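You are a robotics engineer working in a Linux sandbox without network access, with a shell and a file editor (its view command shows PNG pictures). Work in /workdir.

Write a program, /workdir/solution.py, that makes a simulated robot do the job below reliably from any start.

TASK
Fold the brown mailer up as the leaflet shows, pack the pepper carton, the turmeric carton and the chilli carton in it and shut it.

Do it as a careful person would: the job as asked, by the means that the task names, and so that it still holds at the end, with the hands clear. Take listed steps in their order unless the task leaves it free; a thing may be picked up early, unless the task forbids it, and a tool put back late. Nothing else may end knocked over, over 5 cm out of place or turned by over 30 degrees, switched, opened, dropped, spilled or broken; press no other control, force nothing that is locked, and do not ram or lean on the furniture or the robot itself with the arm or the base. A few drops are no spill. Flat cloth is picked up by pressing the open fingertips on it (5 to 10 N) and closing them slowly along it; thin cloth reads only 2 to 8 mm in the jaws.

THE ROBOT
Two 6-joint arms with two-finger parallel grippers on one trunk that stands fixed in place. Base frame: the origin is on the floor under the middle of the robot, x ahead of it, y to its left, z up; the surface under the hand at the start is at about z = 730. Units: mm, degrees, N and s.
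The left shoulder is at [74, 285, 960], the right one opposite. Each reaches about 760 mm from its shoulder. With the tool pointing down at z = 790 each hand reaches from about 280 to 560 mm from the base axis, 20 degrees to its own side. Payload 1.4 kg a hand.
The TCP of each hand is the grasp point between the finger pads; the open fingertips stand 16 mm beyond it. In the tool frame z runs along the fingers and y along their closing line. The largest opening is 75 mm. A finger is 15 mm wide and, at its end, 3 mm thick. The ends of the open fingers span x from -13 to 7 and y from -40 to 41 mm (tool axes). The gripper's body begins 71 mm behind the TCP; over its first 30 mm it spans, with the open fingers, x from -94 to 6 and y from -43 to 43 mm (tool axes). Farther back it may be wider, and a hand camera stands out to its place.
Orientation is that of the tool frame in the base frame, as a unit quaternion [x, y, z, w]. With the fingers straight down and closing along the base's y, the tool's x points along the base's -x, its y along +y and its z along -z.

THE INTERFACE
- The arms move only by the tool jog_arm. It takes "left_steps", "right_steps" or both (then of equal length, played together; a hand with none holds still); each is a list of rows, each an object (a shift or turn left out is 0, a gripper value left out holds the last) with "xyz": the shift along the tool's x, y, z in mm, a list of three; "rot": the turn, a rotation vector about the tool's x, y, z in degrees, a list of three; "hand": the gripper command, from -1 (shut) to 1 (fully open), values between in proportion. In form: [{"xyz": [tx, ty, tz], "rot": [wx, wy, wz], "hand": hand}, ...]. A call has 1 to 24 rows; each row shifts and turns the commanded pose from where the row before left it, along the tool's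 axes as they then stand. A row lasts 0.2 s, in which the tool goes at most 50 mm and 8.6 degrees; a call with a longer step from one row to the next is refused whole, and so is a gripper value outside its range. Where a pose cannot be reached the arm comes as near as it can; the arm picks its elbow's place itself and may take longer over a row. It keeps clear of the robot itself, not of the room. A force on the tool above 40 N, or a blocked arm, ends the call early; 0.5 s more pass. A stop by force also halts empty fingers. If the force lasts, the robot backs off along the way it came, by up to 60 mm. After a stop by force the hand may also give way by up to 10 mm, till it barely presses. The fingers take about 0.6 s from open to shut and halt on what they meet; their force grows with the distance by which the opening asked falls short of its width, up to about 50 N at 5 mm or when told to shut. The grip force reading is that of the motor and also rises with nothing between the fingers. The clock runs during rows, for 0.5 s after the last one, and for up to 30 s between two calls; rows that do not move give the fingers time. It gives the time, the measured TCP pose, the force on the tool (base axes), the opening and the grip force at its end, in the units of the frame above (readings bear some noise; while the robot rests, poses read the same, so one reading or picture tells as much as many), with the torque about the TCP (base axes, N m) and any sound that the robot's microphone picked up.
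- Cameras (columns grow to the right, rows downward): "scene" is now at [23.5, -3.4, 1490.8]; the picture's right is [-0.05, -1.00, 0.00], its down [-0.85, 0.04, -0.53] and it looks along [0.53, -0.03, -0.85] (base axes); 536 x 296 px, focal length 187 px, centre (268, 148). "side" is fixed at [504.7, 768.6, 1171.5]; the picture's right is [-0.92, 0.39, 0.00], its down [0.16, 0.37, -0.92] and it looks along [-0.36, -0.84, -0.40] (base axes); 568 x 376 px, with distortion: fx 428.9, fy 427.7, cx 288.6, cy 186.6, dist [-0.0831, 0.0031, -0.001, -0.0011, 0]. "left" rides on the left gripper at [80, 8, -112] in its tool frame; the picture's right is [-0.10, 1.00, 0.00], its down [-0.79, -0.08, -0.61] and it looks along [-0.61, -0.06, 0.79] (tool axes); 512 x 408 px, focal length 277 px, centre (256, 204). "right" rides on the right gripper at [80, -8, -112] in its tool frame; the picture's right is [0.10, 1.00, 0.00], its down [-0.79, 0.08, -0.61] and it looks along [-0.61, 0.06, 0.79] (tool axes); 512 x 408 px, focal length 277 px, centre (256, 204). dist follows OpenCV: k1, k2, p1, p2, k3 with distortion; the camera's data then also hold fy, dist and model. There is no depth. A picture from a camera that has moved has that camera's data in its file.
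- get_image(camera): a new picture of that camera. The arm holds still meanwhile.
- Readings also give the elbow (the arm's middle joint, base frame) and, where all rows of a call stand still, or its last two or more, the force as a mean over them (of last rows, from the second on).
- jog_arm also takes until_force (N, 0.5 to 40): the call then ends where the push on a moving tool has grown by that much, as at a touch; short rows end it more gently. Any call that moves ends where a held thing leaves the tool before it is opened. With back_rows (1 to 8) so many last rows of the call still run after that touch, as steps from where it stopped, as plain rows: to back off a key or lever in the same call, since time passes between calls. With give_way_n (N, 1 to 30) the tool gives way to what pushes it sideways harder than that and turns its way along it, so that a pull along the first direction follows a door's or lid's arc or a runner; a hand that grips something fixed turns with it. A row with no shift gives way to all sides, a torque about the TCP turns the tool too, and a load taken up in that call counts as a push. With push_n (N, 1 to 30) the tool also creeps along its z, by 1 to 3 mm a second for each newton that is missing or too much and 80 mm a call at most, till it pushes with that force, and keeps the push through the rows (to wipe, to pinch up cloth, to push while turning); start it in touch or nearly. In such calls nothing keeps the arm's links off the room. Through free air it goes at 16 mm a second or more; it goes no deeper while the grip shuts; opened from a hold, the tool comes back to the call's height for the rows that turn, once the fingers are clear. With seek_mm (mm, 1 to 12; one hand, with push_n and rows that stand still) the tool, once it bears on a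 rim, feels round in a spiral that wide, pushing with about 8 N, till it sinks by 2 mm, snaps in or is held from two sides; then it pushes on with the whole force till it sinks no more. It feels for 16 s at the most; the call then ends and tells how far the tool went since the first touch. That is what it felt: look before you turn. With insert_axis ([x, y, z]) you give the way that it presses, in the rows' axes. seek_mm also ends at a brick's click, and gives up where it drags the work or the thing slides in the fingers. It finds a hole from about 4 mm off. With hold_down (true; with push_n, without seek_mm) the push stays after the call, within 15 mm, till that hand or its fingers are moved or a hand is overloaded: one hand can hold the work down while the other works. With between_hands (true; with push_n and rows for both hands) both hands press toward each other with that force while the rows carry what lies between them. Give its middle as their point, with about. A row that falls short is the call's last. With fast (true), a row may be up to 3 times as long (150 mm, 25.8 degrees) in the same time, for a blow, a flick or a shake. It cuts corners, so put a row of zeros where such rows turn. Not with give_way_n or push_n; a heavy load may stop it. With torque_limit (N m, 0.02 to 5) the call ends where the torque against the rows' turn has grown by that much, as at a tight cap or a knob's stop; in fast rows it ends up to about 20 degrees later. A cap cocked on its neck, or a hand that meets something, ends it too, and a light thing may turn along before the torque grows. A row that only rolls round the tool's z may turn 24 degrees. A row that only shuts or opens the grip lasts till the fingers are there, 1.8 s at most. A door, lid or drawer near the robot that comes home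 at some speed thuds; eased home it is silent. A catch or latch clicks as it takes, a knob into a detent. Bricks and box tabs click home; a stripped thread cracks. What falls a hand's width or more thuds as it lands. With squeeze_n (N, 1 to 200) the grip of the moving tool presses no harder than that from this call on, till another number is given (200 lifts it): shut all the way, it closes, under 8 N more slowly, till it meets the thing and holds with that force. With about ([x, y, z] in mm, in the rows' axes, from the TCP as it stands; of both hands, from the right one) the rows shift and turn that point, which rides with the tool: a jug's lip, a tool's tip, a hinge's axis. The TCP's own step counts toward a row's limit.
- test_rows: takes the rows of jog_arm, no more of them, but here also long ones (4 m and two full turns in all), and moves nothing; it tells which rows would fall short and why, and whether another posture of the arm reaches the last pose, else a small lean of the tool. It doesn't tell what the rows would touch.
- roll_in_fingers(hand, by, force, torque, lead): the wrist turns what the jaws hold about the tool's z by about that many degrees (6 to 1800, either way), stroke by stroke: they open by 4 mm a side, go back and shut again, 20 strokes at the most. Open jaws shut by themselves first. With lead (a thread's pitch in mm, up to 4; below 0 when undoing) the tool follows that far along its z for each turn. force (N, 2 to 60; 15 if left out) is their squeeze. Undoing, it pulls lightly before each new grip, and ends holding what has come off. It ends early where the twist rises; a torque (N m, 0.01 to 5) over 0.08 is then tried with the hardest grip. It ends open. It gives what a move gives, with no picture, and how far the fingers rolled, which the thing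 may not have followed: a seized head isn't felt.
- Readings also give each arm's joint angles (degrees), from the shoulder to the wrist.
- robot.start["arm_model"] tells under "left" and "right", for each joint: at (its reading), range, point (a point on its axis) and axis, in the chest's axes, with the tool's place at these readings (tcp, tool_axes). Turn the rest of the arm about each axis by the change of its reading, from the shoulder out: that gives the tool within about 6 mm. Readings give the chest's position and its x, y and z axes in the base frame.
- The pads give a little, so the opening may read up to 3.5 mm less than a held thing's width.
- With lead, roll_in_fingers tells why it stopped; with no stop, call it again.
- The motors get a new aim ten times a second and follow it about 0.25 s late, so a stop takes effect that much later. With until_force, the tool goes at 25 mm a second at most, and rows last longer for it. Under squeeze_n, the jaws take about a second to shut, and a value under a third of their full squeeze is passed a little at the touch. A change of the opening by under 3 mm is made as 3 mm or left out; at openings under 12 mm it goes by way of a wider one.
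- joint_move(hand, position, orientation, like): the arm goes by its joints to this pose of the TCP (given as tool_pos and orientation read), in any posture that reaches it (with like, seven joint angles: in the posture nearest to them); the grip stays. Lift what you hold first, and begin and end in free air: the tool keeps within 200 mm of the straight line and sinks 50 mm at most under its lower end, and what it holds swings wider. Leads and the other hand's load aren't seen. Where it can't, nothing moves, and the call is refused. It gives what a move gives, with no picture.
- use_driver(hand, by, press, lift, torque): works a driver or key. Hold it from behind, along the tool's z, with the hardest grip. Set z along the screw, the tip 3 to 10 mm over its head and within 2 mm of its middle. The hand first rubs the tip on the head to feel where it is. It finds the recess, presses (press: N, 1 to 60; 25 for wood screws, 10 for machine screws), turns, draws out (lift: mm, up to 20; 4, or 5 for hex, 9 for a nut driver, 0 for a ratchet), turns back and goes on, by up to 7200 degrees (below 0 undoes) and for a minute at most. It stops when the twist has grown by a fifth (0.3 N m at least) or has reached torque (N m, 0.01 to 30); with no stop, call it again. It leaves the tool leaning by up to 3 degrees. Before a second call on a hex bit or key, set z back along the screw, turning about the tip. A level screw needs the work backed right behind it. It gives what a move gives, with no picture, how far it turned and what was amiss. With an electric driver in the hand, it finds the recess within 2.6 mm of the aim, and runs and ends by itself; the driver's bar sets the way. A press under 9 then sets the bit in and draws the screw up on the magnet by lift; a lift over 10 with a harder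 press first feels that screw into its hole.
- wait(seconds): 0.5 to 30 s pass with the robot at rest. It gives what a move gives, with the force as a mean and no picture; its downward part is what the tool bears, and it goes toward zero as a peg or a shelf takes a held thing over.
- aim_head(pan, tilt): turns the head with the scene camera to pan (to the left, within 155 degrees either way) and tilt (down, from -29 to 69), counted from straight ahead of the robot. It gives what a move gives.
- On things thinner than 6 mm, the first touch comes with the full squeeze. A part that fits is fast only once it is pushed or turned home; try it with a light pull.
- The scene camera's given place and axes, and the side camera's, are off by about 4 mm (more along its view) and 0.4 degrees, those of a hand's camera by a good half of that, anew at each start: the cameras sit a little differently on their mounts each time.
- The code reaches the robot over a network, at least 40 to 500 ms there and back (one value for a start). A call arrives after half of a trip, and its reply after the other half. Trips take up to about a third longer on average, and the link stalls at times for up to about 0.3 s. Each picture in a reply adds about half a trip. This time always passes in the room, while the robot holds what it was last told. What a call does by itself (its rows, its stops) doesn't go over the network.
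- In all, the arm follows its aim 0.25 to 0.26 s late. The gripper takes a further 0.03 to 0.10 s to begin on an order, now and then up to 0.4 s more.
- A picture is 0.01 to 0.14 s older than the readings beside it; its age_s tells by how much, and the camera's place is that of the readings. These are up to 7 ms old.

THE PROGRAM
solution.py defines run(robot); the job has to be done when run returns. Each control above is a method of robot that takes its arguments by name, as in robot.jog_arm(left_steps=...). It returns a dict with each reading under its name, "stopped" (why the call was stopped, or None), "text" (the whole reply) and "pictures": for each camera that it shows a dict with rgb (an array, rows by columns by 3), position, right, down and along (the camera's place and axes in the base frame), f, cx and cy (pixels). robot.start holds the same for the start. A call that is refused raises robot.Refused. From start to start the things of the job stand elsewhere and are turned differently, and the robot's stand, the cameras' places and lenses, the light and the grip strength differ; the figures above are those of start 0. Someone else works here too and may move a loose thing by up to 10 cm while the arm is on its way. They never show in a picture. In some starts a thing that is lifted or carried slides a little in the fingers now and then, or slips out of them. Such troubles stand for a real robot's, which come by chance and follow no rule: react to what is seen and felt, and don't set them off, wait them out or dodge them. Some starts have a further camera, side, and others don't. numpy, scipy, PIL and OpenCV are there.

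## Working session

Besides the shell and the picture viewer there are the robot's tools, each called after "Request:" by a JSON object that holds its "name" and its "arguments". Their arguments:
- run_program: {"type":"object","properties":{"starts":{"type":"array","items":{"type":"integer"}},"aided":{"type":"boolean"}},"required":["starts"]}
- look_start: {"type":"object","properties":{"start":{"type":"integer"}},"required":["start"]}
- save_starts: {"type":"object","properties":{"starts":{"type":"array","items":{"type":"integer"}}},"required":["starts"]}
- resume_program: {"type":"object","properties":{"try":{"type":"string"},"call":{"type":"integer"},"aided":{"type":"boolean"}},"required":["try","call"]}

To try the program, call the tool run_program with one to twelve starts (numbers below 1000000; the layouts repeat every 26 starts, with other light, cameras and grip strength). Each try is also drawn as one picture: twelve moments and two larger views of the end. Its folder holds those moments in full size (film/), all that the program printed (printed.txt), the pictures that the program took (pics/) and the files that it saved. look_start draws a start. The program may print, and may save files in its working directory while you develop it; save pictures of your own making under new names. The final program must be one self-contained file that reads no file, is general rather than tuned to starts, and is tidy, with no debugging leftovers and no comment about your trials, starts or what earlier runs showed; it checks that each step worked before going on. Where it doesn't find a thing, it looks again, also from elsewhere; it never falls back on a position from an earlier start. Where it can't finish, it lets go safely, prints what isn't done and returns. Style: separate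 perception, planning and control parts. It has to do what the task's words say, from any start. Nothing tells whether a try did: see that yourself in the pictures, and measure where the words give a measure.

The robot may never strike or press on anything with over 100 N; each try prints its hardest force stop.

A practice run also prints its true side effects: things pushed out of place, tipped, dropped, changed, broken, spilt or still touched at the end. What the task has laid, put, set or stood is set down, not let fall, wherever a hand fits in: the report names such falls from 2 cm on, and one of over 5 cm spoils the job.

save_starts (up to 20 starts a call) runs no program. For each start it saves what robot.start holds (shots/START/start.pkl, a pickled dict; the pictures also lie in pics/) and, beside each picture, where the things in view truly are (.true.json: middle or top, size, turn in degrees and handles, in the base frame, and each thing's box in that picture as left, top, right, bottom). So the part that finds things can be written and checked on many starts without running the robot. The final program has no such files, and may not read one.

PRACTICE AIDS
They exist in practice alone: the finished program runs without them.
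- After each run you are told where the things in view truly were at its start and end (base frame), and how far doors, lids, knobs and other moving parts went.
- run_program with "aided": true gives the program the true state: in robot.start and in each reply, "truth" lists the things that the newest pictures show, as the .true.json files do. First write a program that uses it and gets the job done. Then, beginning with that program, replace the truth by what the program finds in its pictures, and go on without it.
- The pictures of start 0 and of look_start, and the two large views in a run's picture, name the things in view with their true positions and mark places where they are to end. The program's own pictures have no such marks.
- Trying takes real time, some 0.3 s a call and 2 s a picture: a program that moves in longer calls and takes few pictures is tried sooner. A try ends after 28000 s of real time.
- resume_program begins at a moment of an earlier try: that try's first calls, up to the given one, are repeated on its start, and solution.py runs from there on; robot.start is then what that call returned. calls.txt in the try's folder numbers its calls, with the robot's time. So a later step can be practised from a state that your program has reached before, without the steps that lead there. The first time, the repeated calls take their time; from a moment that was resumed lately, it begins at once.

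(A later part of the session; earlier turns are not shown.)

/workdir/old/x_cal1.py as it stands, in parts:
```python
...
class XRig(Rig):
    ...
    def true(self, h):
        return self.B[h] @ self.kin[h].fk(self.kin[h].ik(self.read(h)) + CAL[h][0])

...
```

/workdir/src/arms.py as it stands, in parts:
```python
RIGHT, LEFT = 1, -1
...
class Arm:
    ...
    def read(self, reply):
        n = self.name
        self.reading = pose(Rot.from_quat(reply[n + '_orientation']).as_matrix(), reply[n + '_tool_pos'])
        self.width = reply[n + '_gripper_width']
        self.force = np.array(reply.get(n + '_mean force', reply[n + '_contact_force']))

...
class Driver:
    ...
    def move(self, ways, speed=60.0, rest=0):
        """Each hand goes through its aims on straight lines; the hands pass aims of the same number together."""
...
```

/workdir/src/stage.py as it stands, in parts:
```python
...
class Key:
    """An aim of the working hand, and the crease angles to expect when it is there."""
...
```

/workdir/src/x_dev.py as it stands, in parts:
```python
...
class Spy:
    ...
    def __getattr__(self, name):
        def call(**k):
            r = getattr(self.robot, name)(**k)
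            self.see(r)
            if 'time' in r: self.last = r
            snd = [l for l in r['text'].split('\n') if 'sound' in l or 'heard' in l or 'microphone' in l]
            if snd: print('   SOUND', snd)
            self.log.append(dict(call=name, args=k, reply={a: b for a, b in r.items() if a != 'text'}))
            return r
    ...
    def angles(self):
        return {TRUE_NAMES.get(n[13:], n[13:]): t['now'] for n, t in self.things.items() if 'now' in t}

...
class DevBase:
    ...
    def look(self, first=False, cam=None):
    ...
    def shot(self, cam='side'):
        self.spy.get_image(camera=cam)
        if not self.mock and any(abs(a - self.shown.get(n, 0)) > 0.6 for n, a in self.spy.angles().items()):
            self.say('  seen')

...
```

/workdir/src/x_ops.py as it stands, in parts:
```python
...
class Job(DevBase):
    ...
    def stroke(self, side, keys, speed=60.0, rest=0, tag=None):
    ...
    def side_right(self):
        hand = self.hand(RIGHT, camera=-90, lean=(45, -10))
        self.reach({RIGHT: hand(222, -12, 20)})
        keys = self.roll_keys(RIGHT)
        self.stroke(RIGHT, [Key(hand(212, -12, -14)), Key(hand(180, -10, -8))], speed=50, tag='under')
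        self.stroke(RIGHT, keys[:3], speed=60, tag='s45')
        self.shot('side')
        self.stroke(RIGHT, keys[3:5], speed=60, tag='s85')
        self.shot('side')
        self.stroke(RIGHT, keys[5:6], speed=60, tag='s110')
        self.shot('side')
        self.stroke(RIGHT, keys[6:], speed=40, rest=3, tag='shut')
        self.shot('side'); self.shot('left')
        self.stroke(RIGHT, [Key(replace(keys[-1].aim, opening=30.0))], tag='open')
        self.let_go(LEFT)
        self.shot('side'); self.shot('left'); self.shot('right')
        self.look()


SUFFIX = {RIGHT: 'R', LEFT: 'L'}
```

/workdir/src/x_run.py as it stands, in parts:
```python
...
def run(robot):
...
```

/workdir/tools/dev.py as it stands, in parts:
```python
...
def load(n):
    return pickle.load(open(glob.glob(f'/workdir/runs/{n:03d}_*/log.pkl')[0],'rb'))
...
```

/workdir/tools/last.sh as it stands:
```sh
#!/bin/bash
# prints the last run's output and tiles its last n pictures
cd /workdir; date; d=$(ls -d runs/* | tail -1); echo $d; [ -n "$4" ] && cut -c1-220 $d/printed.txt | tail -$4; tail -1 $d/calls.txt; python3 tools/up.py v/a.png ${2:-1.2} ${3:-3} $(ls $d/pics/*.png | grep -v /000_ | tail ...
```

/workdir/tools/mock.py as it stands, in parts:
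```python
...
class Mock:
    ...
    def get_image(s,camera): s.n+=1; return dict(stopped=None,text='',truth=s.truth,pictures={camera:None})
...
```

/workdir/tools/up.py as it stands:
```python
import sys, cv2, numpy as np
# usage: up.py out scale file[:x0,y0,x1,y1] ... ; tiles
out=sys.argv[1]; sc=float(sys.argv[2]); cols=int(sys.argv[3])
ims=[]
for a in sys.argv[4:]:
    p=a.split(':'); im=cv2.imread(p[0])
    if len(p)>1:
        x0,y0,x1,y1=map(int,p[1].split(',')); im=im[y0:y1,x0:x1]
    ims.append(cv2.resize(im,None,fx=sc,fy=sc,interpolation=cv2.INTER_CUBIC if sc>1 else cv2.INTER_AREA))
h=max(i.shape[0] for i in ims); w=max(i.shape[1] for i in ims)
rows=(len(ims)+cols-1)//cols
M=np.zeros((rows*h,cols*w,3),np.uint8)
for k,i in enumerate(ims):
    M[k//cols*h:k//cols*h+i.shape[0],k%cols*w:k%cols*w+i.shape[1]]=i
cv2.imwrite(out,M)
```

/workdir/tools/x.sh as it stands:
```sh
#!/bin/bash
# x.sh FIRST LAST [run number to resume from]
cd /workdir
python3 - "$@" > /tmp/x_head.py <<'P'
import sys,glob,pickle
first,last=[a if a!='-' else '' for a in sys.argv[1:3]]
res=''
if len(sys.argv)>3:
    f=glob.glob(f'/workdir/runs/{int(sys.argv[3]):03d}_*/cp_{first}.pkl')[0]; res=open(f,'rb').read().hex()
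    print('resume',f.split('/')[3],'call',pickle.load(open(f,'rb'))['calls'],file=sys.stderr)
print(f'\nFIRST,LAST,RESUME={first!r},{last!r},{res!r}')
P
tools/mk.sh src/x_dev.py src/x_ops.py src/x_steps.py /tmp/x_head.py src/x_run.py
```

Request:
{"name": "resume_program", "arguments": {"try": "017_start1", "call": 14, "aided": true}}

```text
start 1: the program ran to its end; ended at 168 s after 64 calls; force stops 0; side effects: parcel right inner is still touched; picture: runs/025_start1/film.png
truly, at the start (base frame, mm): brown mailer middle [401.0, 5.0, 741.0], turned -45.0 degrees; pepper carton middle [256.0, 248.0, 748.0], turned -132.0 degrees; brown mailer inside top [404.0, 8.0, 742.0], turned -45.0 degrees; turmeric carton middle [552.0, -187.0, 748.0], turned -11.0 degrees; chilli carton middle [677.0, -146.0, 748.0], turned -64.0 degrees; brown mailer front wall middle [350.0, -46.0, 741.0], turned to 0.0 degrees (shut 90.0, open 0.0); brown mailer right front ear middle [424.0, -117.0, 741.0], turned to -0.0 degrees (shut 90.0, open 0.0); brown mailer left inner wall middle [282.0, 124.0, 741.0], turned to -0.0 degrees (shut 90.0, open 0.0); brown mailer left wall top middle [302.0, 104.0, 741.0], turned to -0.0 degrees (shut 90.0, open 0.0); brown mailer left outer wall middle [322.0, 84.0, 741.0], turned to 0.0 degrees (shut 90.0, open 0.0); brown mailer left back ear middle [378.0, 128.0, 741.0], turned to 0.0 degrees (shut 90.0, open 0.0); brown mailer left front ear middle [278.0, 28.0, 741.0], turned to -0.0 degrees (shut 90.0, open 0.0); brown mailer left lid wing middle [434.0, 175.0, 741.0], turned to 0.0 degrees (shut 90.0, open 0.0); brown mailer right outer wall middle [480.0, -74.0, 741.0], turned to 0.0 degrees (shut 90.0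, open 0.0); brown mailer right wall top middle [500.0, -94.0, 741.0], turned to -0.0 degrees (shut 90.0, open 0.0); brown mailer back wall middle [452.0, 56.0, 741.0], turned to -0.0 degrees (shut 90.0, open 0.0)
truly, at the end (base frame, mm): brown mailer middle [376.0, 1.0, 741.0], turned -88.0 degrees; pepper carton middle [256.0, 247.0, 748.0], turned -132.0 degrees; brown mailer inside top [380.0, 1.0, 742.0], turned -88.0 degrees; turmeric carton middle [552.0, -187.0, 748.0], turned -11.0 degrees; chilli carton middle [677.0, -146.0, 748.0], turned -64.0 degrees; brown mailer right inner wall middle [378.0, -68.0, 773.0], turned to 68.6 degrees (shut 90.0, open 0.0); brown mailer right front ear middle [350.0, -83.0, 766.0], turned to 89.1 degrees (shut 90.0, open 0.0); brown mailer right outer wall middle [378.0, -86.0, 767.0], turned to 87.8 degrees (shut 90.0, open 0.0); brown mailer right wall top middle [378.0, -84.0, 794.0], turned to 78.9 degrees (shut 90.0, open 0.0); brown mailer right back ear middle [419.0, -82.0, 772.0], turned to 88.5 degrees (shut 90.0, open 0.0); brown mailer left front ear middle [345.0, 83.0, 766.0], turned to 91.2 degrees (shut 90.0, open 0.0); brown mailer front wall middle [328.0, 0.0, 767.0], turned to 86.1 degrees (shut 90.0, open 0.0); brown mailer left outer wall middle [373.0, 113.0, 741.0], turned to 0.1 degrees (shut 90.0, open 0.0); brown mailer left back ear middle [415.0, 87.0, 772.0], turned to 86.4 degrees (shut 90.0, open 0.0); brown mailer back wall middle [435.0, 3.0, 764.0], turned to 59.9 degrees (shut 90.0, open 0.0); brown mailer left inner wall middle [371.0, 169.0, 742.0], turned to 0.8 degrees (shut 90.0, open 0.0)
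truly, parts that move: brown mailer front wall turns from 90 (shut) to 0 (open) degrees: 0 at the start, 0 to 90.3 on the way, 86.1 at the end; brown mailer right front ear turns from 90 (shut) to 0 (open) degrees: -0 at the start, -6.6 to 172 on the way, 89.1 at the end; brown mailer left inner wall turns from 90 (shut) to 0 (open) degrees: -0 at the start, -0 to 0.9 on the way, 0.8 at the end; brown mailer left wall top turns from 90 (shut) to 0 (open) degrees: -0 at the start, -0 to 1.3 on the way, 0.8 at the end; brown mailer left outer wall turns from 90 (shut) to 0 (open) degrees: 0 at the start, -0.1 to 7 on the way, 0.1 at the end; brown mailer left back ear turns from 90 (shut) to 0 (open) degrees: 0 at the start, -23.6 to 163.9 on the way, 86.4 at the end; brown mailer left front ear turns from 90 (shut) to 0 (open) degrees: -0 at the start, -6.6 to 172 on the way, 91.2 at the end; brown mailer left lid wing turns from 90 (shut) to 0 (open) degrees: 0 at the start, -8.7 to 0 on the way, -0.9 at the end
9 bearL=-6 wingL=-9 back=106 lid=3 wingR=24 |r [52.2 15.4 65.9] F[-1.  6. -1.]
#11 60s rest M373,19,-89 bearL=-2 back=50 lid=1 |r [ 53.8 110.3  50.9] F[-0. -0.  1.]
#12 63s flap M371,20,-89 back=49 |l [134.3 -14.5  -2.7] F[ 6. -2. 14.]
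#13 66s b120 M369,19,-90 wingL=-1 back=117 lid=2 |r [53.9  1.4 55.4] F[-1.  5. -1.]
#14 68s b157 M368,19,-90 bearL=-20 back=152 bearR=-19 lid=-1 wingR=18 |r [ 53.8 -18.6  21.4] F[ 3. -0. 20.]
#15 68s   seen M368,19,-90 bearL=-24 back=153 bearR=-23
#16 73s free M368,18,-90 bearL=-11 bearR=-11 |r [135.2  77.7  46.3] F[-1. -4.  0.]
== checkpoint earsL 32
#21 85s wall M378,21,-90 front=90 outerR=1 back=74 |r [ 50.7 -46.7  41.3] F[-1.  0. 13.]
#23 92s backear90 M378,21,-90 bearL=95 |l [86.1 22.6 31.5] F[1. 1. 2.]
#24 94s backear M378,21,-90 bearL=164 back=64 |l [56.3 50.1 30.2] F[-0. -1.  1.]
#26 97s free M378,21,-90 bearL=87 bearR=-10 |l [76.5 -9.5 74.5] F[-2.  1. -3.]
#28 105s frontear90 M379,20,-90 fearL=94 |l [86.7 -5.6 28.5] F[2. 0. 2.]
#29 107s frontear M377,21,-89 fearL=172 |l [ 48.4 -33.5  25.2] F[2. 4. 1.]
#31 109s free M377,21,-89 fearL=93 |l [ 94.4 -12.7  74.6] F[-1.  1. -2.]
== checkpoint earsR 45
#36 119s wall M375,9,-90 front=90 |l [ 56.6 -47.8  37.9] F[ 5. -0. 10.]
#38 127s backear90 M375,8,-90 back=84 bearR=95 |r [88.7 28.9 32.3] F[ 1.  0. -1.]
#39 130s backear M375,8,-90 back=54 bearR=168 |r [58.7 54.2 27. ] F[ 2. -2.  2.]
#41 132s free M375,8,-90 back=58 bearR=89 |r [77.3 -4.  75.7] F[-1.  3. -2.]
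#43 139s frontear90 M376,7,-90 fearR=98 |r [86.6 -4.  28.3] F[ 1. -2.  1.]
#44 142s frontear M375,7,-90 fearR=172 |r [ 46.4 -36.   25.3] F[ 1.  3. -1.]
#46 144s free M375,7,-90 fearR=92 |r [ 94.9 -12.3  76.3] F[-2.  3. -1.]
== checkpoint sideR 60
#48 150s under M375,7,-90 outerR=8 topR=-10 back=58 innerR=-10 |r [189.1 -11.5 -14.3] F[ 6.  1. -3.]
#49 152s s45 M376,8,-89 outerR=56 topR=7 innerR=6 |r [130.7  -7.8  76.6] F[ 1.  3. -1.]
#51 156s s85 M376,8,-89 outerR=91 topR=64 innerR=13 bearR=90 |r [57.5 -8.8 65.1] F[ 2. -1.  2.]
#53 157s s110 M376,8,-89 topR=86 innerR=26 bearR=90 |r [54.3 -8.7 45.7] F[ 2. -2.  2.]
#54 157s   seen M376,8,-89 outerR=90
#55 161s shut M376,8,-89 fearR=92 back=60 innerR=80 |r [82.1 -5.8 26.5] F[ 5. -3. 13.]
#56 161s   seen M376,8,-89 fearR=92 bearR=90
#57 161s   seen M376,8,-89 fearR=94 outerR=91 innerR=81
#58 163s open M376,8,-89 fearR=89 outerR=88 topR=82 innerR=72 bearR=89 |r [82.4 -5.9 24.2] F[ 1. -0.  5.]
#61 166s   seen M376,1,-88 front=86 fearL=91 topR=79 innerR=69
== checkpoint end 77
```

```bash
cd /workdir; tools/last.sh 9 1.1 3; python3 - <<'P'
import pickle
L=pickle.load(open('/workdir/runs/025_start1/log.pkl','rb'))['log']
for i in (54,57):
    r=L[i]['reply']; print(i+1,{k:v for k,v in r.items() if k.startswith('right') or k=='sound'})
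P
```

```text
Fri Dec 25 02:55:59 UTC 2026
runs/025_start1
78 168.2 s get_image
55 {'right_tool_pos': [363.1, -61.2, 788.0], 'right_orientation': [0.025, 0.964, 0.014, 0.263], 'right_contact_force': [-2.0, -3.2, 12.8], 'right_mean force': [-2.94, -4.69, 12.7], 'right_moment': [0.57, 0.22, 0.17], 'right_gripper_width': 11.7, 'right_grasp_force': 52.1, 'right_joint angles': [42.3, 26.1, 0.0, 121.9, 7.9, 109.3, 41.1], 'right_elbow': [161.0, -208.1, 1197.0], "right joints allow a turn about the tool's z of": [70.0, -110.0]}
58 {'right_tool_pos': [363.0, -61.4, 785.7], 'right_orientation': [0.027, 0.964, 0.014, 0.263], 'right_contact_force': [0.1, -0.5, 3.1], 'right_mean force': [-0.18, -1.48, 5.13], 'right_moment': [0.0, 0.05, 0.04], 'right_gripper_width': 30.4, 'right_grasp_force': 0.0, 'right_joint angles': [42.4, 26.5, 0.0, 122.0, 7.5, 109.4, 41.3], 'right_elbow': [161.9, -206.9, 1196.2], "right joints allow a turn about the tool's z of": [70.0, -110.0]}
```

View /workdir/v/a.png

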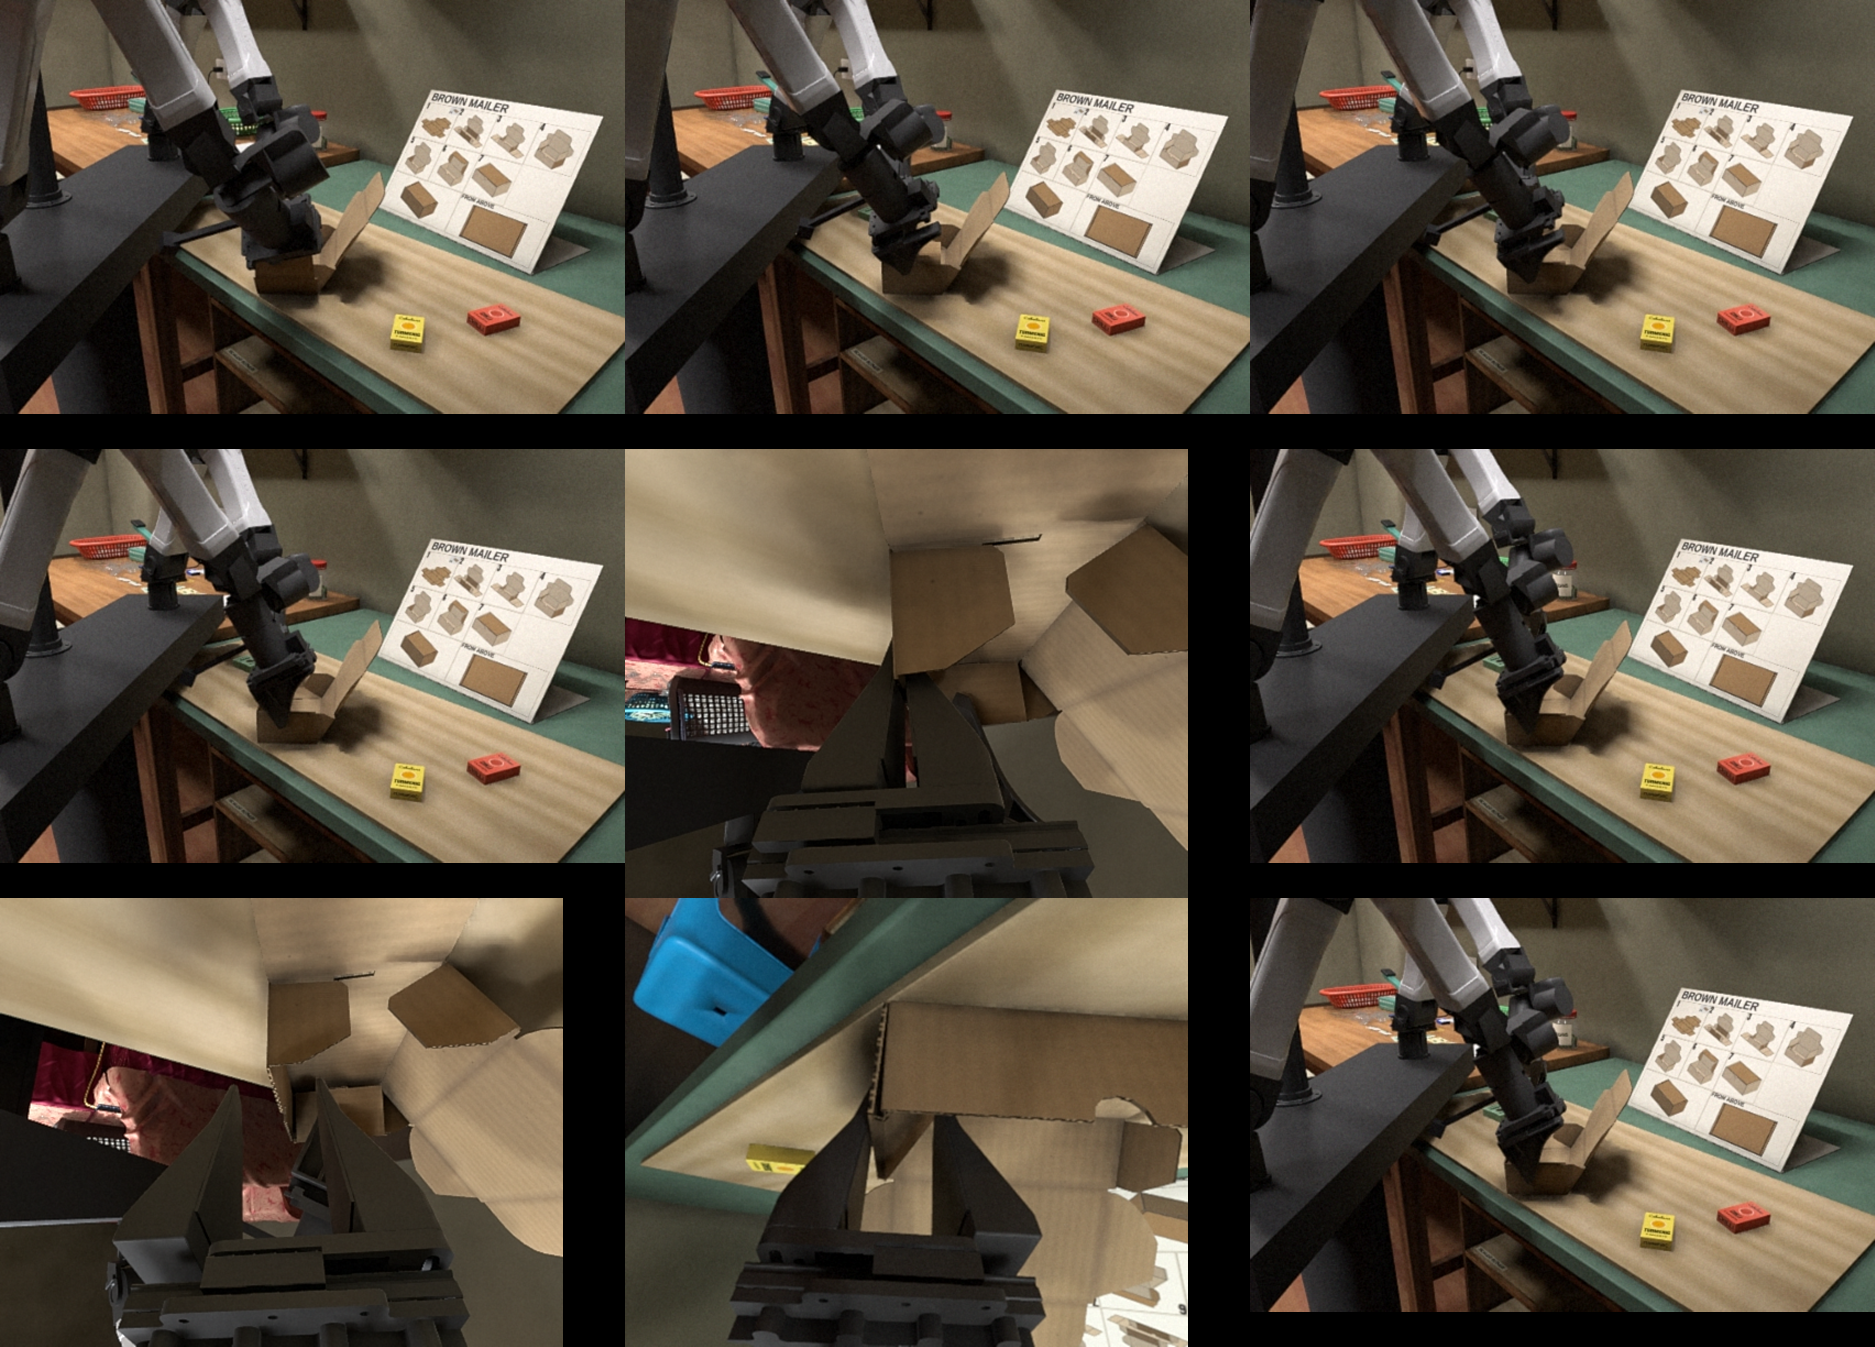

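```bash
cd /workdir; python3 - <<'P'
s=open('src/x_ops.py').read()
i=s.index("        self.stroke(RIGHT, keys[:3], speed=60, tag='s45')"); j=s.index("SUFFIX =")
s=s[:i]+'''        self.stroke(RIGHT, keys[:6], speed=70, tag='s110')
        hand = self.hand(RIGHT, camera=-90, lean=(0, -28))

        def tell(tag):
            self.shot('left')
            a = self.spy.angles()
            print(tag, 'width', self.arms[RIGHT].width, [a.get(n) for n in ('outerR', 'topR', 'innerR', 'back', 'front', 'fearR', 'bearR')], self.spy.last.get('sound'))
        self.stroke(RIGHT, [keys[6], Key(hand(81, -6, 22, opening=22)), Key(hand(83, -6, 22))], speed=40, rest=3, tag='shut')
        tell('z22')
        self.stroke(RIGHT, [Key(hand(83, -6, 22, opening=22)), Key(hand(83, -6, 9, opening=22)), Key(hand(83, -6, 9))], speed=40, rest=3, tag='low')
        tell('z9')
        self.stroke(RIGHT, [Key(hand(83, -6, 9, lean=(-8, -28)))], speed=40, rest=1, tag='in')
        tell('tilt in')
        self.stroke(RIGHT, [Key(hand(83, -6, 9, lean=(8, -28)))], speed=40, rest=1, tag='out')
        tell('tilt out')
        self.stroke(RIGHT, [Key(hand(83, -6, 9)), Key(hand(83, -6, 12, opening=30))], tag='open')
        tell('open')
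        self.shot('right')
        self.look()


'''+s[j:]
open('src/x_ops.py','w').write(s)
s=open('src/x_dev.py').read()
s=s.replace("if 'sound' in l or 'heard' in l or 'microphone' in l]","if any(w in l.lower() for w in ('sound', 'hear', 'microphone', 'click'))]")
open('src/x_dev.py','w').write(s)
P
tools/x.sh sideR sideR 25; python3 tools/mock.py | tail -3 | cut -c1-150
```

```text
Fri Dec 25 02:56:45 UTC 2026
 23   19s open.1          r[innerR:f1:-3] l[front:f1:-3 fearL:f3:-2] 
open width 30.0 [0.0, -0.0, -0.0, -0.0, 0.0, -0.0, 89.0] None
time 19resume 025_start1 call 60
```

Request:
{"name": "resume_program", "arguments": {"try": "025_start1", "call": 60, "aided": true}}

```text
start 1: the program ran to its end; ended at 169 s after 15 calls; force stops 0; side effects: parcel front is still touched; parcel right inner is still touched; picture: runs/026_start1/film.png
truly, at the start (base frame, mm): brown mailer middle [401.0, 5.0, 741.0], turned -45.0 degrees; pepper carton middle [256.0, 248.0, 748.0], turned -132.0 degrees; brown mailer inside top [404.0, 8.0, 742.0], turned -45.0 degrees; turmeric carton middle [552.0, -187.0, 748.0], turned -11.0 degrees; chilli carton middle [677.0, -146.0, 748.0], turned -64.0 degrees; brown mailer front wall middle [350.0, -46.0, 741.0], turned to 0.0 degrees (shut 90.0, open 0.0); brown mailer right front ear middle [424.0, -117.0, 741.0], turned to -0.0 degrees (shut 90.0, open 0.0); brown mailer left inner wall middle [282.0, 124.0, 741.0], turned to -0.0 degrees (shut 90.0, open 0.0); brown mailer left wall top middle [302.0, 104.0, 741.0], turned to -0.0 degrees (shut 90.0, open 0.0); brown mailer left outer wall middle [322.0, 84.0, 741.0], turned to 0.0 degrees (shut 90.0, open 0.0); brown mailer left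 back ear middle [378.0, 128.0, 741.0], turned to 0.0 degrees (shut 90.0, open 0.0); brown mailer left front ear middle [278.0, 28.0, 741.0], turned to -0.0 degrees (shut 90.0, open 0.0); brown mailer left lid wing middle [434.0, 175.0, 741.0], turned to 0.0 degrees (shut 90.0, open 0.0); brown mailer right outer wall middle [480.0, -74.0, 741.0], turned to 0.0 degrees (shut 90.0, open 0.0); brown mailer right wall top middle [500.0, -94.0, 741.0], turned to -0.0 degrees (shut 90.0, open 0.0); brown mailer back wall middle [452.0, 56.0, 741.0], turned to -0.0 degrees (shut 90.0, open 0.0)
truly, at the end (base frame, mm): brown mailer middle [377.0, 4.0, 742.0], turned -90.0 degrees; pepper carton middle [256.0, 247.0, 748.0], turned -132.0 degrees; brown mailer inside top [381.0, 4.0, 743.0], turned -90.0 degrees; turmeric carton middle [552.0, -187.0, 748.0], turned -11.0 degrees; chilli carton middle [677.0, -146.0, 748.0], turned -64.0 degrees; brown mailer right front ear middle [351.0, -80.0, 766.0], turned to 89.3 degrees (shut 90.0, open 0.0); brown mailer right inner wall middle [378.0, -70.0, 771.0], turned to 90.4 degrees (shut 90.0, open 0.0); brown mailer right outer wall middle [378.0, -83.0, 767.0], turned to 88.4 degrees (shut 90.0, open 0.0); brown mailer right wall top middle [378.0, -81.0, 794.0], turned to 69.5 degrees (shut 90.0, open 0.0); brown mailer left front ear middle [350.0, 86.0, 767.0], turned to 92.4 degrees (shut 90.0, open 0.0); brown mailer right back ear middle [419.0, -80.0, 772.0], turned to 89.0 degrees (shut 90.0, open 0.0); brown mailer front wall middle [331.0, 3.0, 767.0], turned to 88.9 degrees (shut 90.0, open 0.0); brown mailer left outer wall middle [377.0, 116.0, 743.0], turned to 0.9 degrees (shut 90.0, open 0.0); brown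 mailer left back ear middle [418.0, 89.0, 773.0], turned to 86.4 degrees (shut 90.0, open 0.0); brown mailer back wall middle [436.0, 4.0, 764.0], turned to 59.8 degrees (shut 90.0, open 0.0); brown mailer right lid wing middle [468.0, -92.0, 828.0], turned to 18.3 degrees (shut 90.0, open 0.0)
truly, parts that move: brown mailer front wall turns from 90 (shut) to 0 (open) degrees: 0 at the start, 0 to 90.3 on the way, 88.9 at the end; brown mailer right front ear turns from 90 (shut) to 0 (open) degrees: -0 at the start, -6.6 to 172 on the way, 89.3 at the end; brown mailer left inner wall turns from 90 (shut) to 0 (open) degrees: -0 at the start, -0 to 0.9 on the way, 0.8 at the end; brown mailer left wall top turns from 90 (shut) to 0 (open) degrees: -0 at the start, -0 to 1.3 on the way, 0.8 at the end; brown mailer left outer wall turns from 90 (shut) to 0 (open) degrees: 0 at the start, -0.1 to 7 on the way, 0.9 at the end; brown mailer left back ear turns from 90 (shut) to 0 (open) degrees: 0 at the start, -23.6 to 163.9 on the way, 86.4 at the end; brown mailer left front ear turns from 90 (shut) to 0 (open) degrees: -0 at the start, -6.6 to 172 on the way, 92.4 at the end; brown mailer left lid wing turns from 90 (shut) to 0 (open) degrees: 0 at the start, -8.7 to 0 on the way, -0.9 at the end
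== checkpoint sideR 60
#2 150s under M375,7,-90 front=90 fearR=92 innerL=1 topL=1 bearL=86 fearL=92 wingL=-1 outerR=8 topR=-10 back=58 innerR=-11 bearR=89 wingR=18 |r [188.9 -11.4 -14.3] F[ 4.  2. -3.]
#3 154s s110 M376,8,-89 outerR=90 topR=86 innerR=24 |r [54.7 -8.7 47.1] F[ 2. -1.  2.]
#4 158s shut M376,8,-89 fearR=89 topR=73 back=60 innerR=107 |r [85.2 -4.  25.2] F[ 0. -0.  5.]
z22 width 6.1 [89.9, 73.3, 107.0, 59.6, 89.3, 89.4, 89.4] None
#6 161s low M377,8,-89 topR=72 innerR=108 |r [85.5 -5.1 10.1] F[ 2. -2.  3.]
z9 width 5.4 [90.0, 72.4, 108.0, 59.6, 89.2, 89.4, 89.4] None
#8 163s in M377,8,-89 tilt1 outerL=1 topR=81 innerR=100 bearR=90 |r [86.1 -5.8 12. ] F[13. -6.  8.]
tilt in width 8.2 [90.6, 80.9, 99.7, 59.6, 89.3, 89.9, 90.2] None
#10 165s out M378,4,-90 tilt1 topR=70 innerR=110 bearR=89 |r [89.9 -3.9 10.9] F[-10.  -1.   6.]
tilt out width 6.6 [89.6, 70.4, 109.8, 59.6, 89.4, 89.4, 89.2] None
#12 168s open M377,4,-90 front=89 outerR=88 topR=70 innerR=91 |r [83.9 -5.5 11.4] F[ 1.  1. -1.]
open width 29.9 [88.5, 69.5, 90.5, 59.8, 88.9, 89.3, 89.0] None
== checkpoint end 74
```

```bash
cd /workdir; ls runs/026_start1/pics/*.png | tr '\n' ' '; python3 - <<'P'
import glob,subprocess
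f=sorted(glob.glob('/workdir/runs/026_start1/pics/*.png'))
a=[x+':230,200,420,330' for x in f if 'left' in x][-5:]+[[x for x in f if 'right' in x][-1]+':150,80,340,240']
subprocess.run(['python3','tools/up.py','v/a.png','3.2','3']+a)
P
```

```text
runs/026_start1/pics/090_left.png runs/026_start1/pics/092_left.png runs/026_start1/pics/094_left.png runs/026_start1/pics/096_left.png runs/026_start1/pics/099_left.png runs/026_start1/pics/100_right.png runs/026_start1/pics/101_side.png 
```

View /workdir/v/a.png

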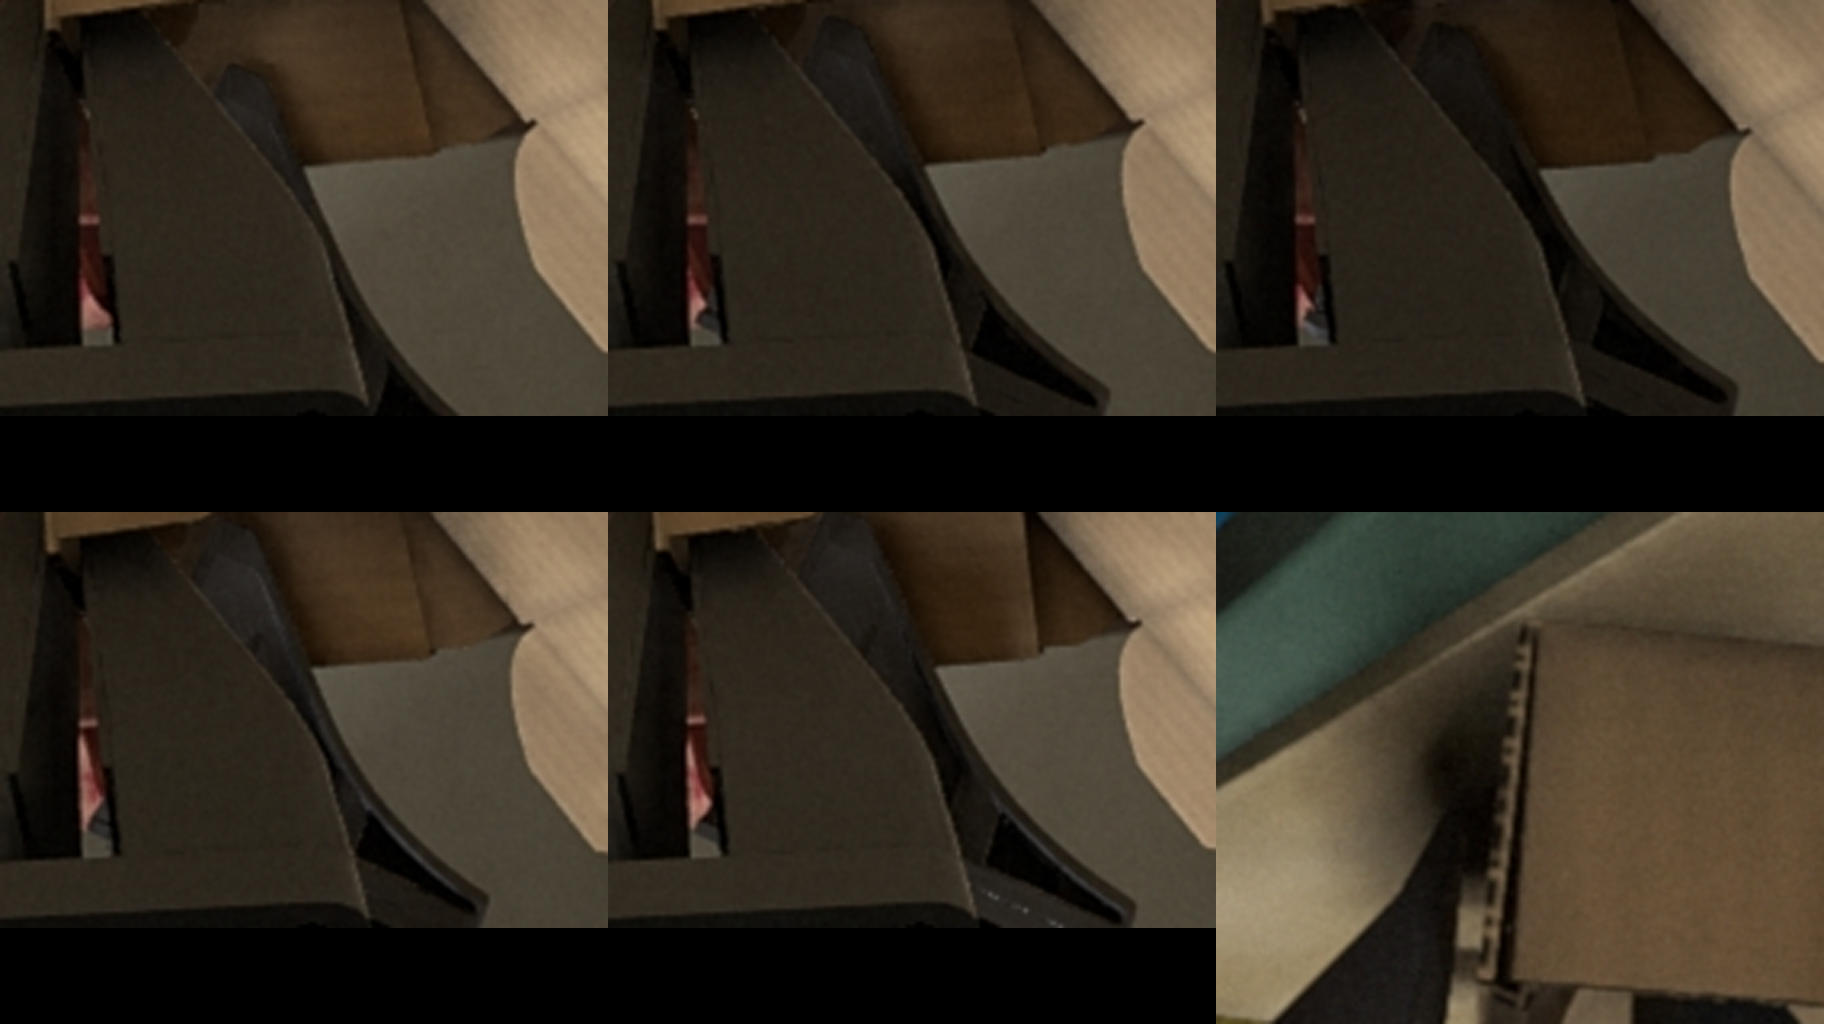

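```bash
cd /workdir; python3 - <<'P'
s=open('src/x_ops.py').read()
i=s.index("        self.stroke(RIGHT, [keys[6], Key(hand(81, -6, 22, opening=22))"); j=s.index("SUFFIX =")
s=s[:i]+'''        go = lambda *aims, rest=2: self.move({RIGHT: list(aims)}, speed=40, rest=rest)
        go(keys[6].aim, hand(81, -6, 26, opening=22), hand(83, -6, 26), rest=3)
        tell('shut')
        go(hand(83, -6, 26, lean=(-12, -28)))
        tell('tilt12')
        go(hand(81, -6, 26, lean=(-22, -28)))
        tell('tilt22')
        go(hand(81, -6, 26, lean=(-12, -28), opening=26))
        tell('open')
        if self.mock or self.spy.angles()['topR'] + self.spy.angles()['innerR'] < 172:
            go(hand(83, -6, 30, opening=26), hand(83, -6, 30), rest=3)
            tell('shut')
            go(hand(83, -6, 30, opening=7))
            tell('light')
            go(hand(83, -6, 14, opening=7))
            tell('down')
            go(hand(83, -6, 14, opening=26))
            tell('open')
        self.look()


'''+s[j:]
s=s.replace('''            self.shot('left')
            a = self.spy.angles()''','''            self.spy.get_image(camera='left')
            a = self.spy.angles()''').replace("self.spy.last.get('sound'))","self.arms[RIGHT].force, self.spy.last.get('right_grasp_force'))")
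open('src/x_ops.py','w').write(s)
P
tools/x.sh sideR sideR 25; python3 tools/mock.py | tail -3 | cut -c1-150
```

```text
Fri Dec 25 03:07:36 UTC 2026
down width 6.999999999999999 [0.0, -0.0, -0.0, -0.0, 0.0, -0.0, 89.0] [0. 0. 4.] 0
open width 26.0 [0.0, -0.0, -0.0, -0.0, 0.0, -0.0, 89.0] [0. 0. 4.] 0
time 26resume 025_start1 call 60
```

Request:
{"name": "resume_program", "arguments": {"try": "025_start1", "call": 60, "aided": true}}

```text
start 1: the program ran to its end; ended at 162 s after 9 calls; force stops 0; side effects: parcel front is still touched; parcel right side is still touched; parcel right inner is still touched; picture: runs/027_start1/film.png
truly, at the start (base frame, mm): brown mailer middle [401.0, 5.0, 741.0], turned -45.0 degrees; pepper carton middle [256.0, 248.0, 748.0], turned -132.0 degrees; brown mailer inside top [404.0, 8.0, 742.0], turned -45.0 degrees; turmeric carton middle [552.0, -187.0, 748.0], turned -11.0 degrees; chilli carton middle [677.0, -146.0, 748.0], turned -64.0 degrees; brown mailer front wall middle [350.0, -46.0, 741.0], turned to 0.0 degrees (shut 90.0, open 0.0); brown mailer right front ear middle [424.0, -117.0, 741.0], turned to -0.0 degrees (shut 90.0, open 0.0); brown mailer left inner wall middle [282.0, 124.0, 741.0], turned to -0.0 degrees (shut 90.0, open 0.0); brown mailer left wall top middle [302.0, 104.0, 741.0], turned to -0.0 degrees (shut 90.0, open 0.0); brown mailer left outer wall middle [322.0, 84.0, 741.0], turned to 0.0 degrees (shut 90.0, open 0.0); brown mailer left back ear middle [378.0, 128.0, 741.0], turned to 0.0 degrees (shut 90.0, open 0.0); brown mailer left front ear middle [278.0, 28.0, 741.0], turned to -0.0 degrees (shut 90.0, open 0.0); brown mailer left lid wing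 middle [434.0, 175.0, 741.0], turned to 0.0 degrees (shut 90.0, open 0.0); brown mailer right outer wall middle [480.0, -74.0, 741.0], turned to 0.0 degrees (shut 90.0, open 0.0); brown mailer right wall top middle [500.0, -94.0, 741.0], turned to -0.0 degrees (shut 90.0, open 0.0); brown mailer back wall middle [452.0, 56.0, 741.0], turned to -0.0 degrees (shut 90.0, open 0.0)
truly, at the end (base frame, mm): brown mailer middle [376.0, 8.0, 742.0], turned -90.0 degrees; pepper carton middle [256.0, 247.0, 748.0], turned -132.0 degrees; brown mailer inside top [380.0, 8.0, 743.0], turned -90.0 degrees; turmeric carton middle [552.0, -187.0, 748.0], turned -11.0 degrees; chilli carton middle [677.0, -146.0, 748.0], turned -64.0 degrees; brown mailer right wall top middle [376.0, -75.0, 794.0], turned to 91.9 degrees (shut 90.0, open 0.0); brown mailer right inner wall middle [376.0, -73.0, 769.0], turned to 88.7 degrees (shut 90.0, open 0.0); brown mailer right outer wall middle [376.0, -78.0, 768.0], turned to 90.6 degrees (shut 90.0, open 0.0); brown mailer right front ear middle [349.0, -76.0, 767.0], turned to 89.9 degrees (shut 90.0, open 0.0); brown mailer left front ear middle [349.0, 90.0, 765.0], turned to 92.4 degrees (shut 90.0, open 0.0); brown mailer right back ear middle [417.0, -75.0, 773.0], turned to 90.2 degrees (shut 90.0, open 0.0); brown mailer front wall middle [329.0, 8.0, 767.0], turned to 89.5 degrees (shut 90.0, open 0.0); brown mailer left outer wall middle [375.0, 120.0, 741.0], turned to 0.6 degrees (shut 90.0, open 0.0); brown mailer left back ear middle [417.0, 93.0, 772.0], turned to 86.4 degrees (shut 90.0, open 0.0); brown mailer back wall middle [435.0, 8.0, 764.0], turned to 59.5 degrees (shut 90.0, open 0.0); brown mailer right lid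 wing middle [467.0, -87.0, 830.0], turned to 18.3 degrees (shut 90.0, open 0.0)
truly, parts that move: brown mailer front wall turns from 90 (shut) to 0 (open) degrees: 0 at the start, 0 to 89.6 on the way, 89.5 at the end; brown mailer right front ear turns from 90 (shut) to 0 (open) degrees: -0 at the start, -0 to 92.4 on the way, 89.9 at the end; brown mailer left inner wall turns from 90 (shut) to 0 (open) degrees: -0 at the start, -0 to 0.8 on the way, 0.8 at the end; brown mailer left wall top turns from 90 (shut) to 0 (open) degrees: -0 at the start, -0 to -0 on the way, -0 at the end; brown mailer left outer wall turns from 90 (shut) to 0 (open) degrees: 0 at the start, 0 to 0.6 on the way, 0.6 at the end; brown mailer left back ear turns from 90 (shut) to 0 (open) degrees: 0 at the start, 0 to 86.4 on the way, 86.4 at the end; brown mailer left front ear turns from 90 (shut) to 0 (open) degrees: -0 at the start, -0 to 92.4 on the way, 92.4 at the end; brown mailer left lid wing turns from 90 (shut) to 0 (open) degrees: 0 at the start, 0 to 0 on the way, 0 at the end
== checkpoint sideR 60
#2 150s under M375,7,-90 front=90 fearR=92 innerL=1 topL=1 bearL=86 fearL=92 wingL=-1 outerR=8 topR=-9 back=58 innerR=-9 bearR=89 wingR=18 |r [188.9 -11.3 -14. ] F[ 5.  2. -3.]
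#3 154s s110 M376,8,-89 outerR=90 topR=85 innerR=26 |r [54.8 -8.5 47.1] F[ 3. -2.  2.]
shut width 5.8 [90.0, 73.0, 107.3, 59.4, 89.3, 89.4, 89.4] [0.5 1.1 3.2] 38.1
   SOUND ['heard: click']
tilt12 width 9.9 [90.6, 90.5, 90.1, 59.4, 89.4, 89.9, 90.2] [-2.  -9.5  5.7] 52.1
TROUBLE right hand out of reach, approached as far as the arm can
#8 162s trouble M376,8,-90 fearR=90 topR=92 back=60 innerR=89 bearR=90
```

```bash
cd /workdir; python3 - <<'P'
import json,glob,numpy as np,pickle
for n in range(26):
    T={}
    for f in glob.glob(f'shots/{n}/pics/*.true.json'):
        for t in json.load(open(f))['things']: T[t['name']]=t
    st=pickle.load(open(f'shots/{n}/start.pkl','rb'))
    m=T.get('brown mailer'); b=[t for k,t in T.items() if 'board' in k]
    o=f"{n:2d} {'S' if 'side' in st['pictures'] else '-'} M{m['centre'][0]:4.0f},{m['centre'][1]:4.0f},{m['yaw']:4.0f} " + (f"B{b[0]['centre'][0]:4.0f},{b[0]['centre'][1]:4.0f} " if b else ' '*11)
    for c in ('pepper','turmeric','chilli'):
        t=T.get(c+' carton')
        if t:
            x,y,_=t['centre']; d=np.hypot(x-60,abs(y)-300); rad=np.degrees(np.arctan2(y-300*np.sign(y),x-60))
            o+=f"| {c[0]} {x:4.0f},{y:4.0f} d{d:3.0f} rel{(t['yaw']+90-rad+90)%180-90:4.0f} "
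        else: o+='| ?                    '
    print(o)
r=pickle.load(open('runs/027_start1/log.pkl','rb'))['log']
for e in r:
    k=[(a,b) for a,b in e['reply'].items() if 'hear' in a or 'reach' in a]
    if k: print(k)
P
cat tools/lay.py
```

```text
 0 S M 237, -30, -90 B 305, -30 | p  276, 310 d216 rel -77 | t  217,-333 d160 rel -15 | c  354,-392 d308 rel  22 
 1 S M 401,   5, -45            | p  256, 248 d203 rel -27 | t  552,-187 d505 rel  66 | c  677,-146 d636 rel  12 
 2 S M 472, -66, -45            | p  385, 172 d349 rel  39 | t  704,-135 d665 rel  54 | c  714,-325 d654 rel  75 
 3 S M 472, -66, -45 B 520, -18 | p  310, 218 d263 rel -74 | t  591,-317 d531 rel  28 | c  670,-124 d635 rel  54 
 4 S M 472, -66, -45            | p  397, 173 d360 rel  41 | t  610,-318 d550 rel -60 | c  689,-200 d637 rel   1 
 5 S M 441,  36, -25 B 520,  53 | p  313, 301 d253 rel  73 | t  615,-208 d563 rel -17 | c  750,-226 d694 rel  85 
 6 S M 472,   5, -45 B 520,  53 | p  269,  75 d307 rel  20 | t  670,-270 d611 rel  46 | c  755,-199 d702 rel -69 
 7 S M 401, -66, -45 B 449, -18 | p  216,  96 d257 rel  69 | t  538,-317 d478 rel  46 | c  593,-133 d559 rel  17 
 8 S M 472,   5, -45 B 520,  53 | p  339, 243 d285 rel -34 | t  742,-218 d687 rel  64 | c  639,-236 d583 rel -27 
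 9 S M 472,   5, -45 B 520,  53 | p  313, 271 d255 rel  28 | t  637,-268 d578 rel  -2 | c  715,-231 d659 rel -61 
10 S M 400,  29,-171 B 449, -18 | p  184, 120 d219 rel  15 | t  544,-255 d486 rel  27 | c  629,-329 d570 rel  20 
11 S M 435, -63, -46            | p  272, 220 d227 rel -38 | t  694,-294 d634 rel  79 | c  658,-108 d628 rel  -8 
12 S M 401,   5, -45 B 449,  53 | p  269, 255 d214 rel  15 | t  562,-238 d506 rel  50 | c  467,-187 d422 rel  18 
13 S M 401, -66, -45 B 449, -18 | p  216,   7 d332 rel  -4 | t  617,-248 d559 rel -44 | c  595,-140 d558 rel   7 
14 S M 432, -94, -18 B 438, -10 | p  230, 196 d199 rel  81 | t  706,-233 d649 rel  -6 | c  591,-336 d532 rel  56 
15 S M 366, -30, -45            | p  209, 223 d168 rel  13 | t  601,-270 d542 rel  68 | c  641,-203 d589 rel -67 
16 S M 401,   5, -45 B 449,  53 | p  242, 271 d184 rel  69 | t  604,-281 d544 rel  44 | c  632, -90 d609 rel -32 
17 S M 348, -14, -45 B 365,  63 | p  234, 255 d180 rel  -0 | t  630,-144 d591 rel -53 | c  526,-233 d471 rel  26 
18 S M 499,-104, -47 B 487,   8 | p  331, 228 d280 rel -80 | t  676,-260 d617 rel  55 | c  768,-223 d712 rel -35 
19 S M 401, -66, -45            | p  339, 158 d313 rel  40 | t  580,-308 d520 rel -30 | c  676,-245 d618 rel -43 
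20 S M 453,  17, -45 B 501,  65 | p  248, 286 d189 rel -77 | t  707,-219 d652 rel  87 | c  738,-125 d700 rel   8 
21 S M 409, -74, -45 B 457, -26 | p  229, 222 d186 rel -19 | t  668,-263 d609 rel  23 | c  479,-267 d420 rel  22 
22 S M 472,   5, -45 B 520,  53 | p  330, 288 d270 rel -68 | t  609,-233 d553 rel  62 | c  763,-155 d718 rel   6 
23 S M 472, -66, -45 B 520, -18 | p  371, 169 d337 rel  67 | t  725,-185 d675 rel -38 | c  712,-289 d652 rel  65 
24 S M 436, -30, -45 B 484,  18 | p  238, 180 d215 rel -89 | t  572,-260 d514 rel  -2 | c  666,-293 d606 rel -10 
25 S M 401,   5, -45 B 449,  53 | p  210, 288 d150 rel -46 | t  602,-138 d566 rel  16 | c  713,-145 d671 rel -30 
[('heard', 'click')]
[('right hand out of reach, approached as far as the arm can', 'row 1 (row 1: the arm would meet the other arm; short by 2.0 mm and 4.0 degrees)')]
from dev import *
import json
for n in range(26):
    T={}
    for f in glob.glob(f'/workdir/shots/{n}/pics/*.true.json'):
        for t in json.load(open(f))['things']: T[t['name']]=t
    b=T.get('sample parcel work board'); m=T['brown mailer']
    s=f"{n:2d} M{m['centre'][:2]} {m['yaw']:6.0f} "
    if b: s+=f"B{b['centre'][:2]} {b['yaw']} x+y={sum(b['centre'][:2]):.0f} "
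    for c in ('pepper','turmeric','chilli'):
        t=T.get(c+' carton'); s+=f"{c[0]}{[int(a) for a in t['centre'][:2]]}{t['yaw']:.0f} " if t else '- '
    st=pickle.load(open(f'/workdir/shots/{n}/start.pkl','rb'))
    print(s,np.array(st['chest position']).round(0), [k for k in T if 'mailer' not in k and 'carton' not in k and 'board' not in k])
```

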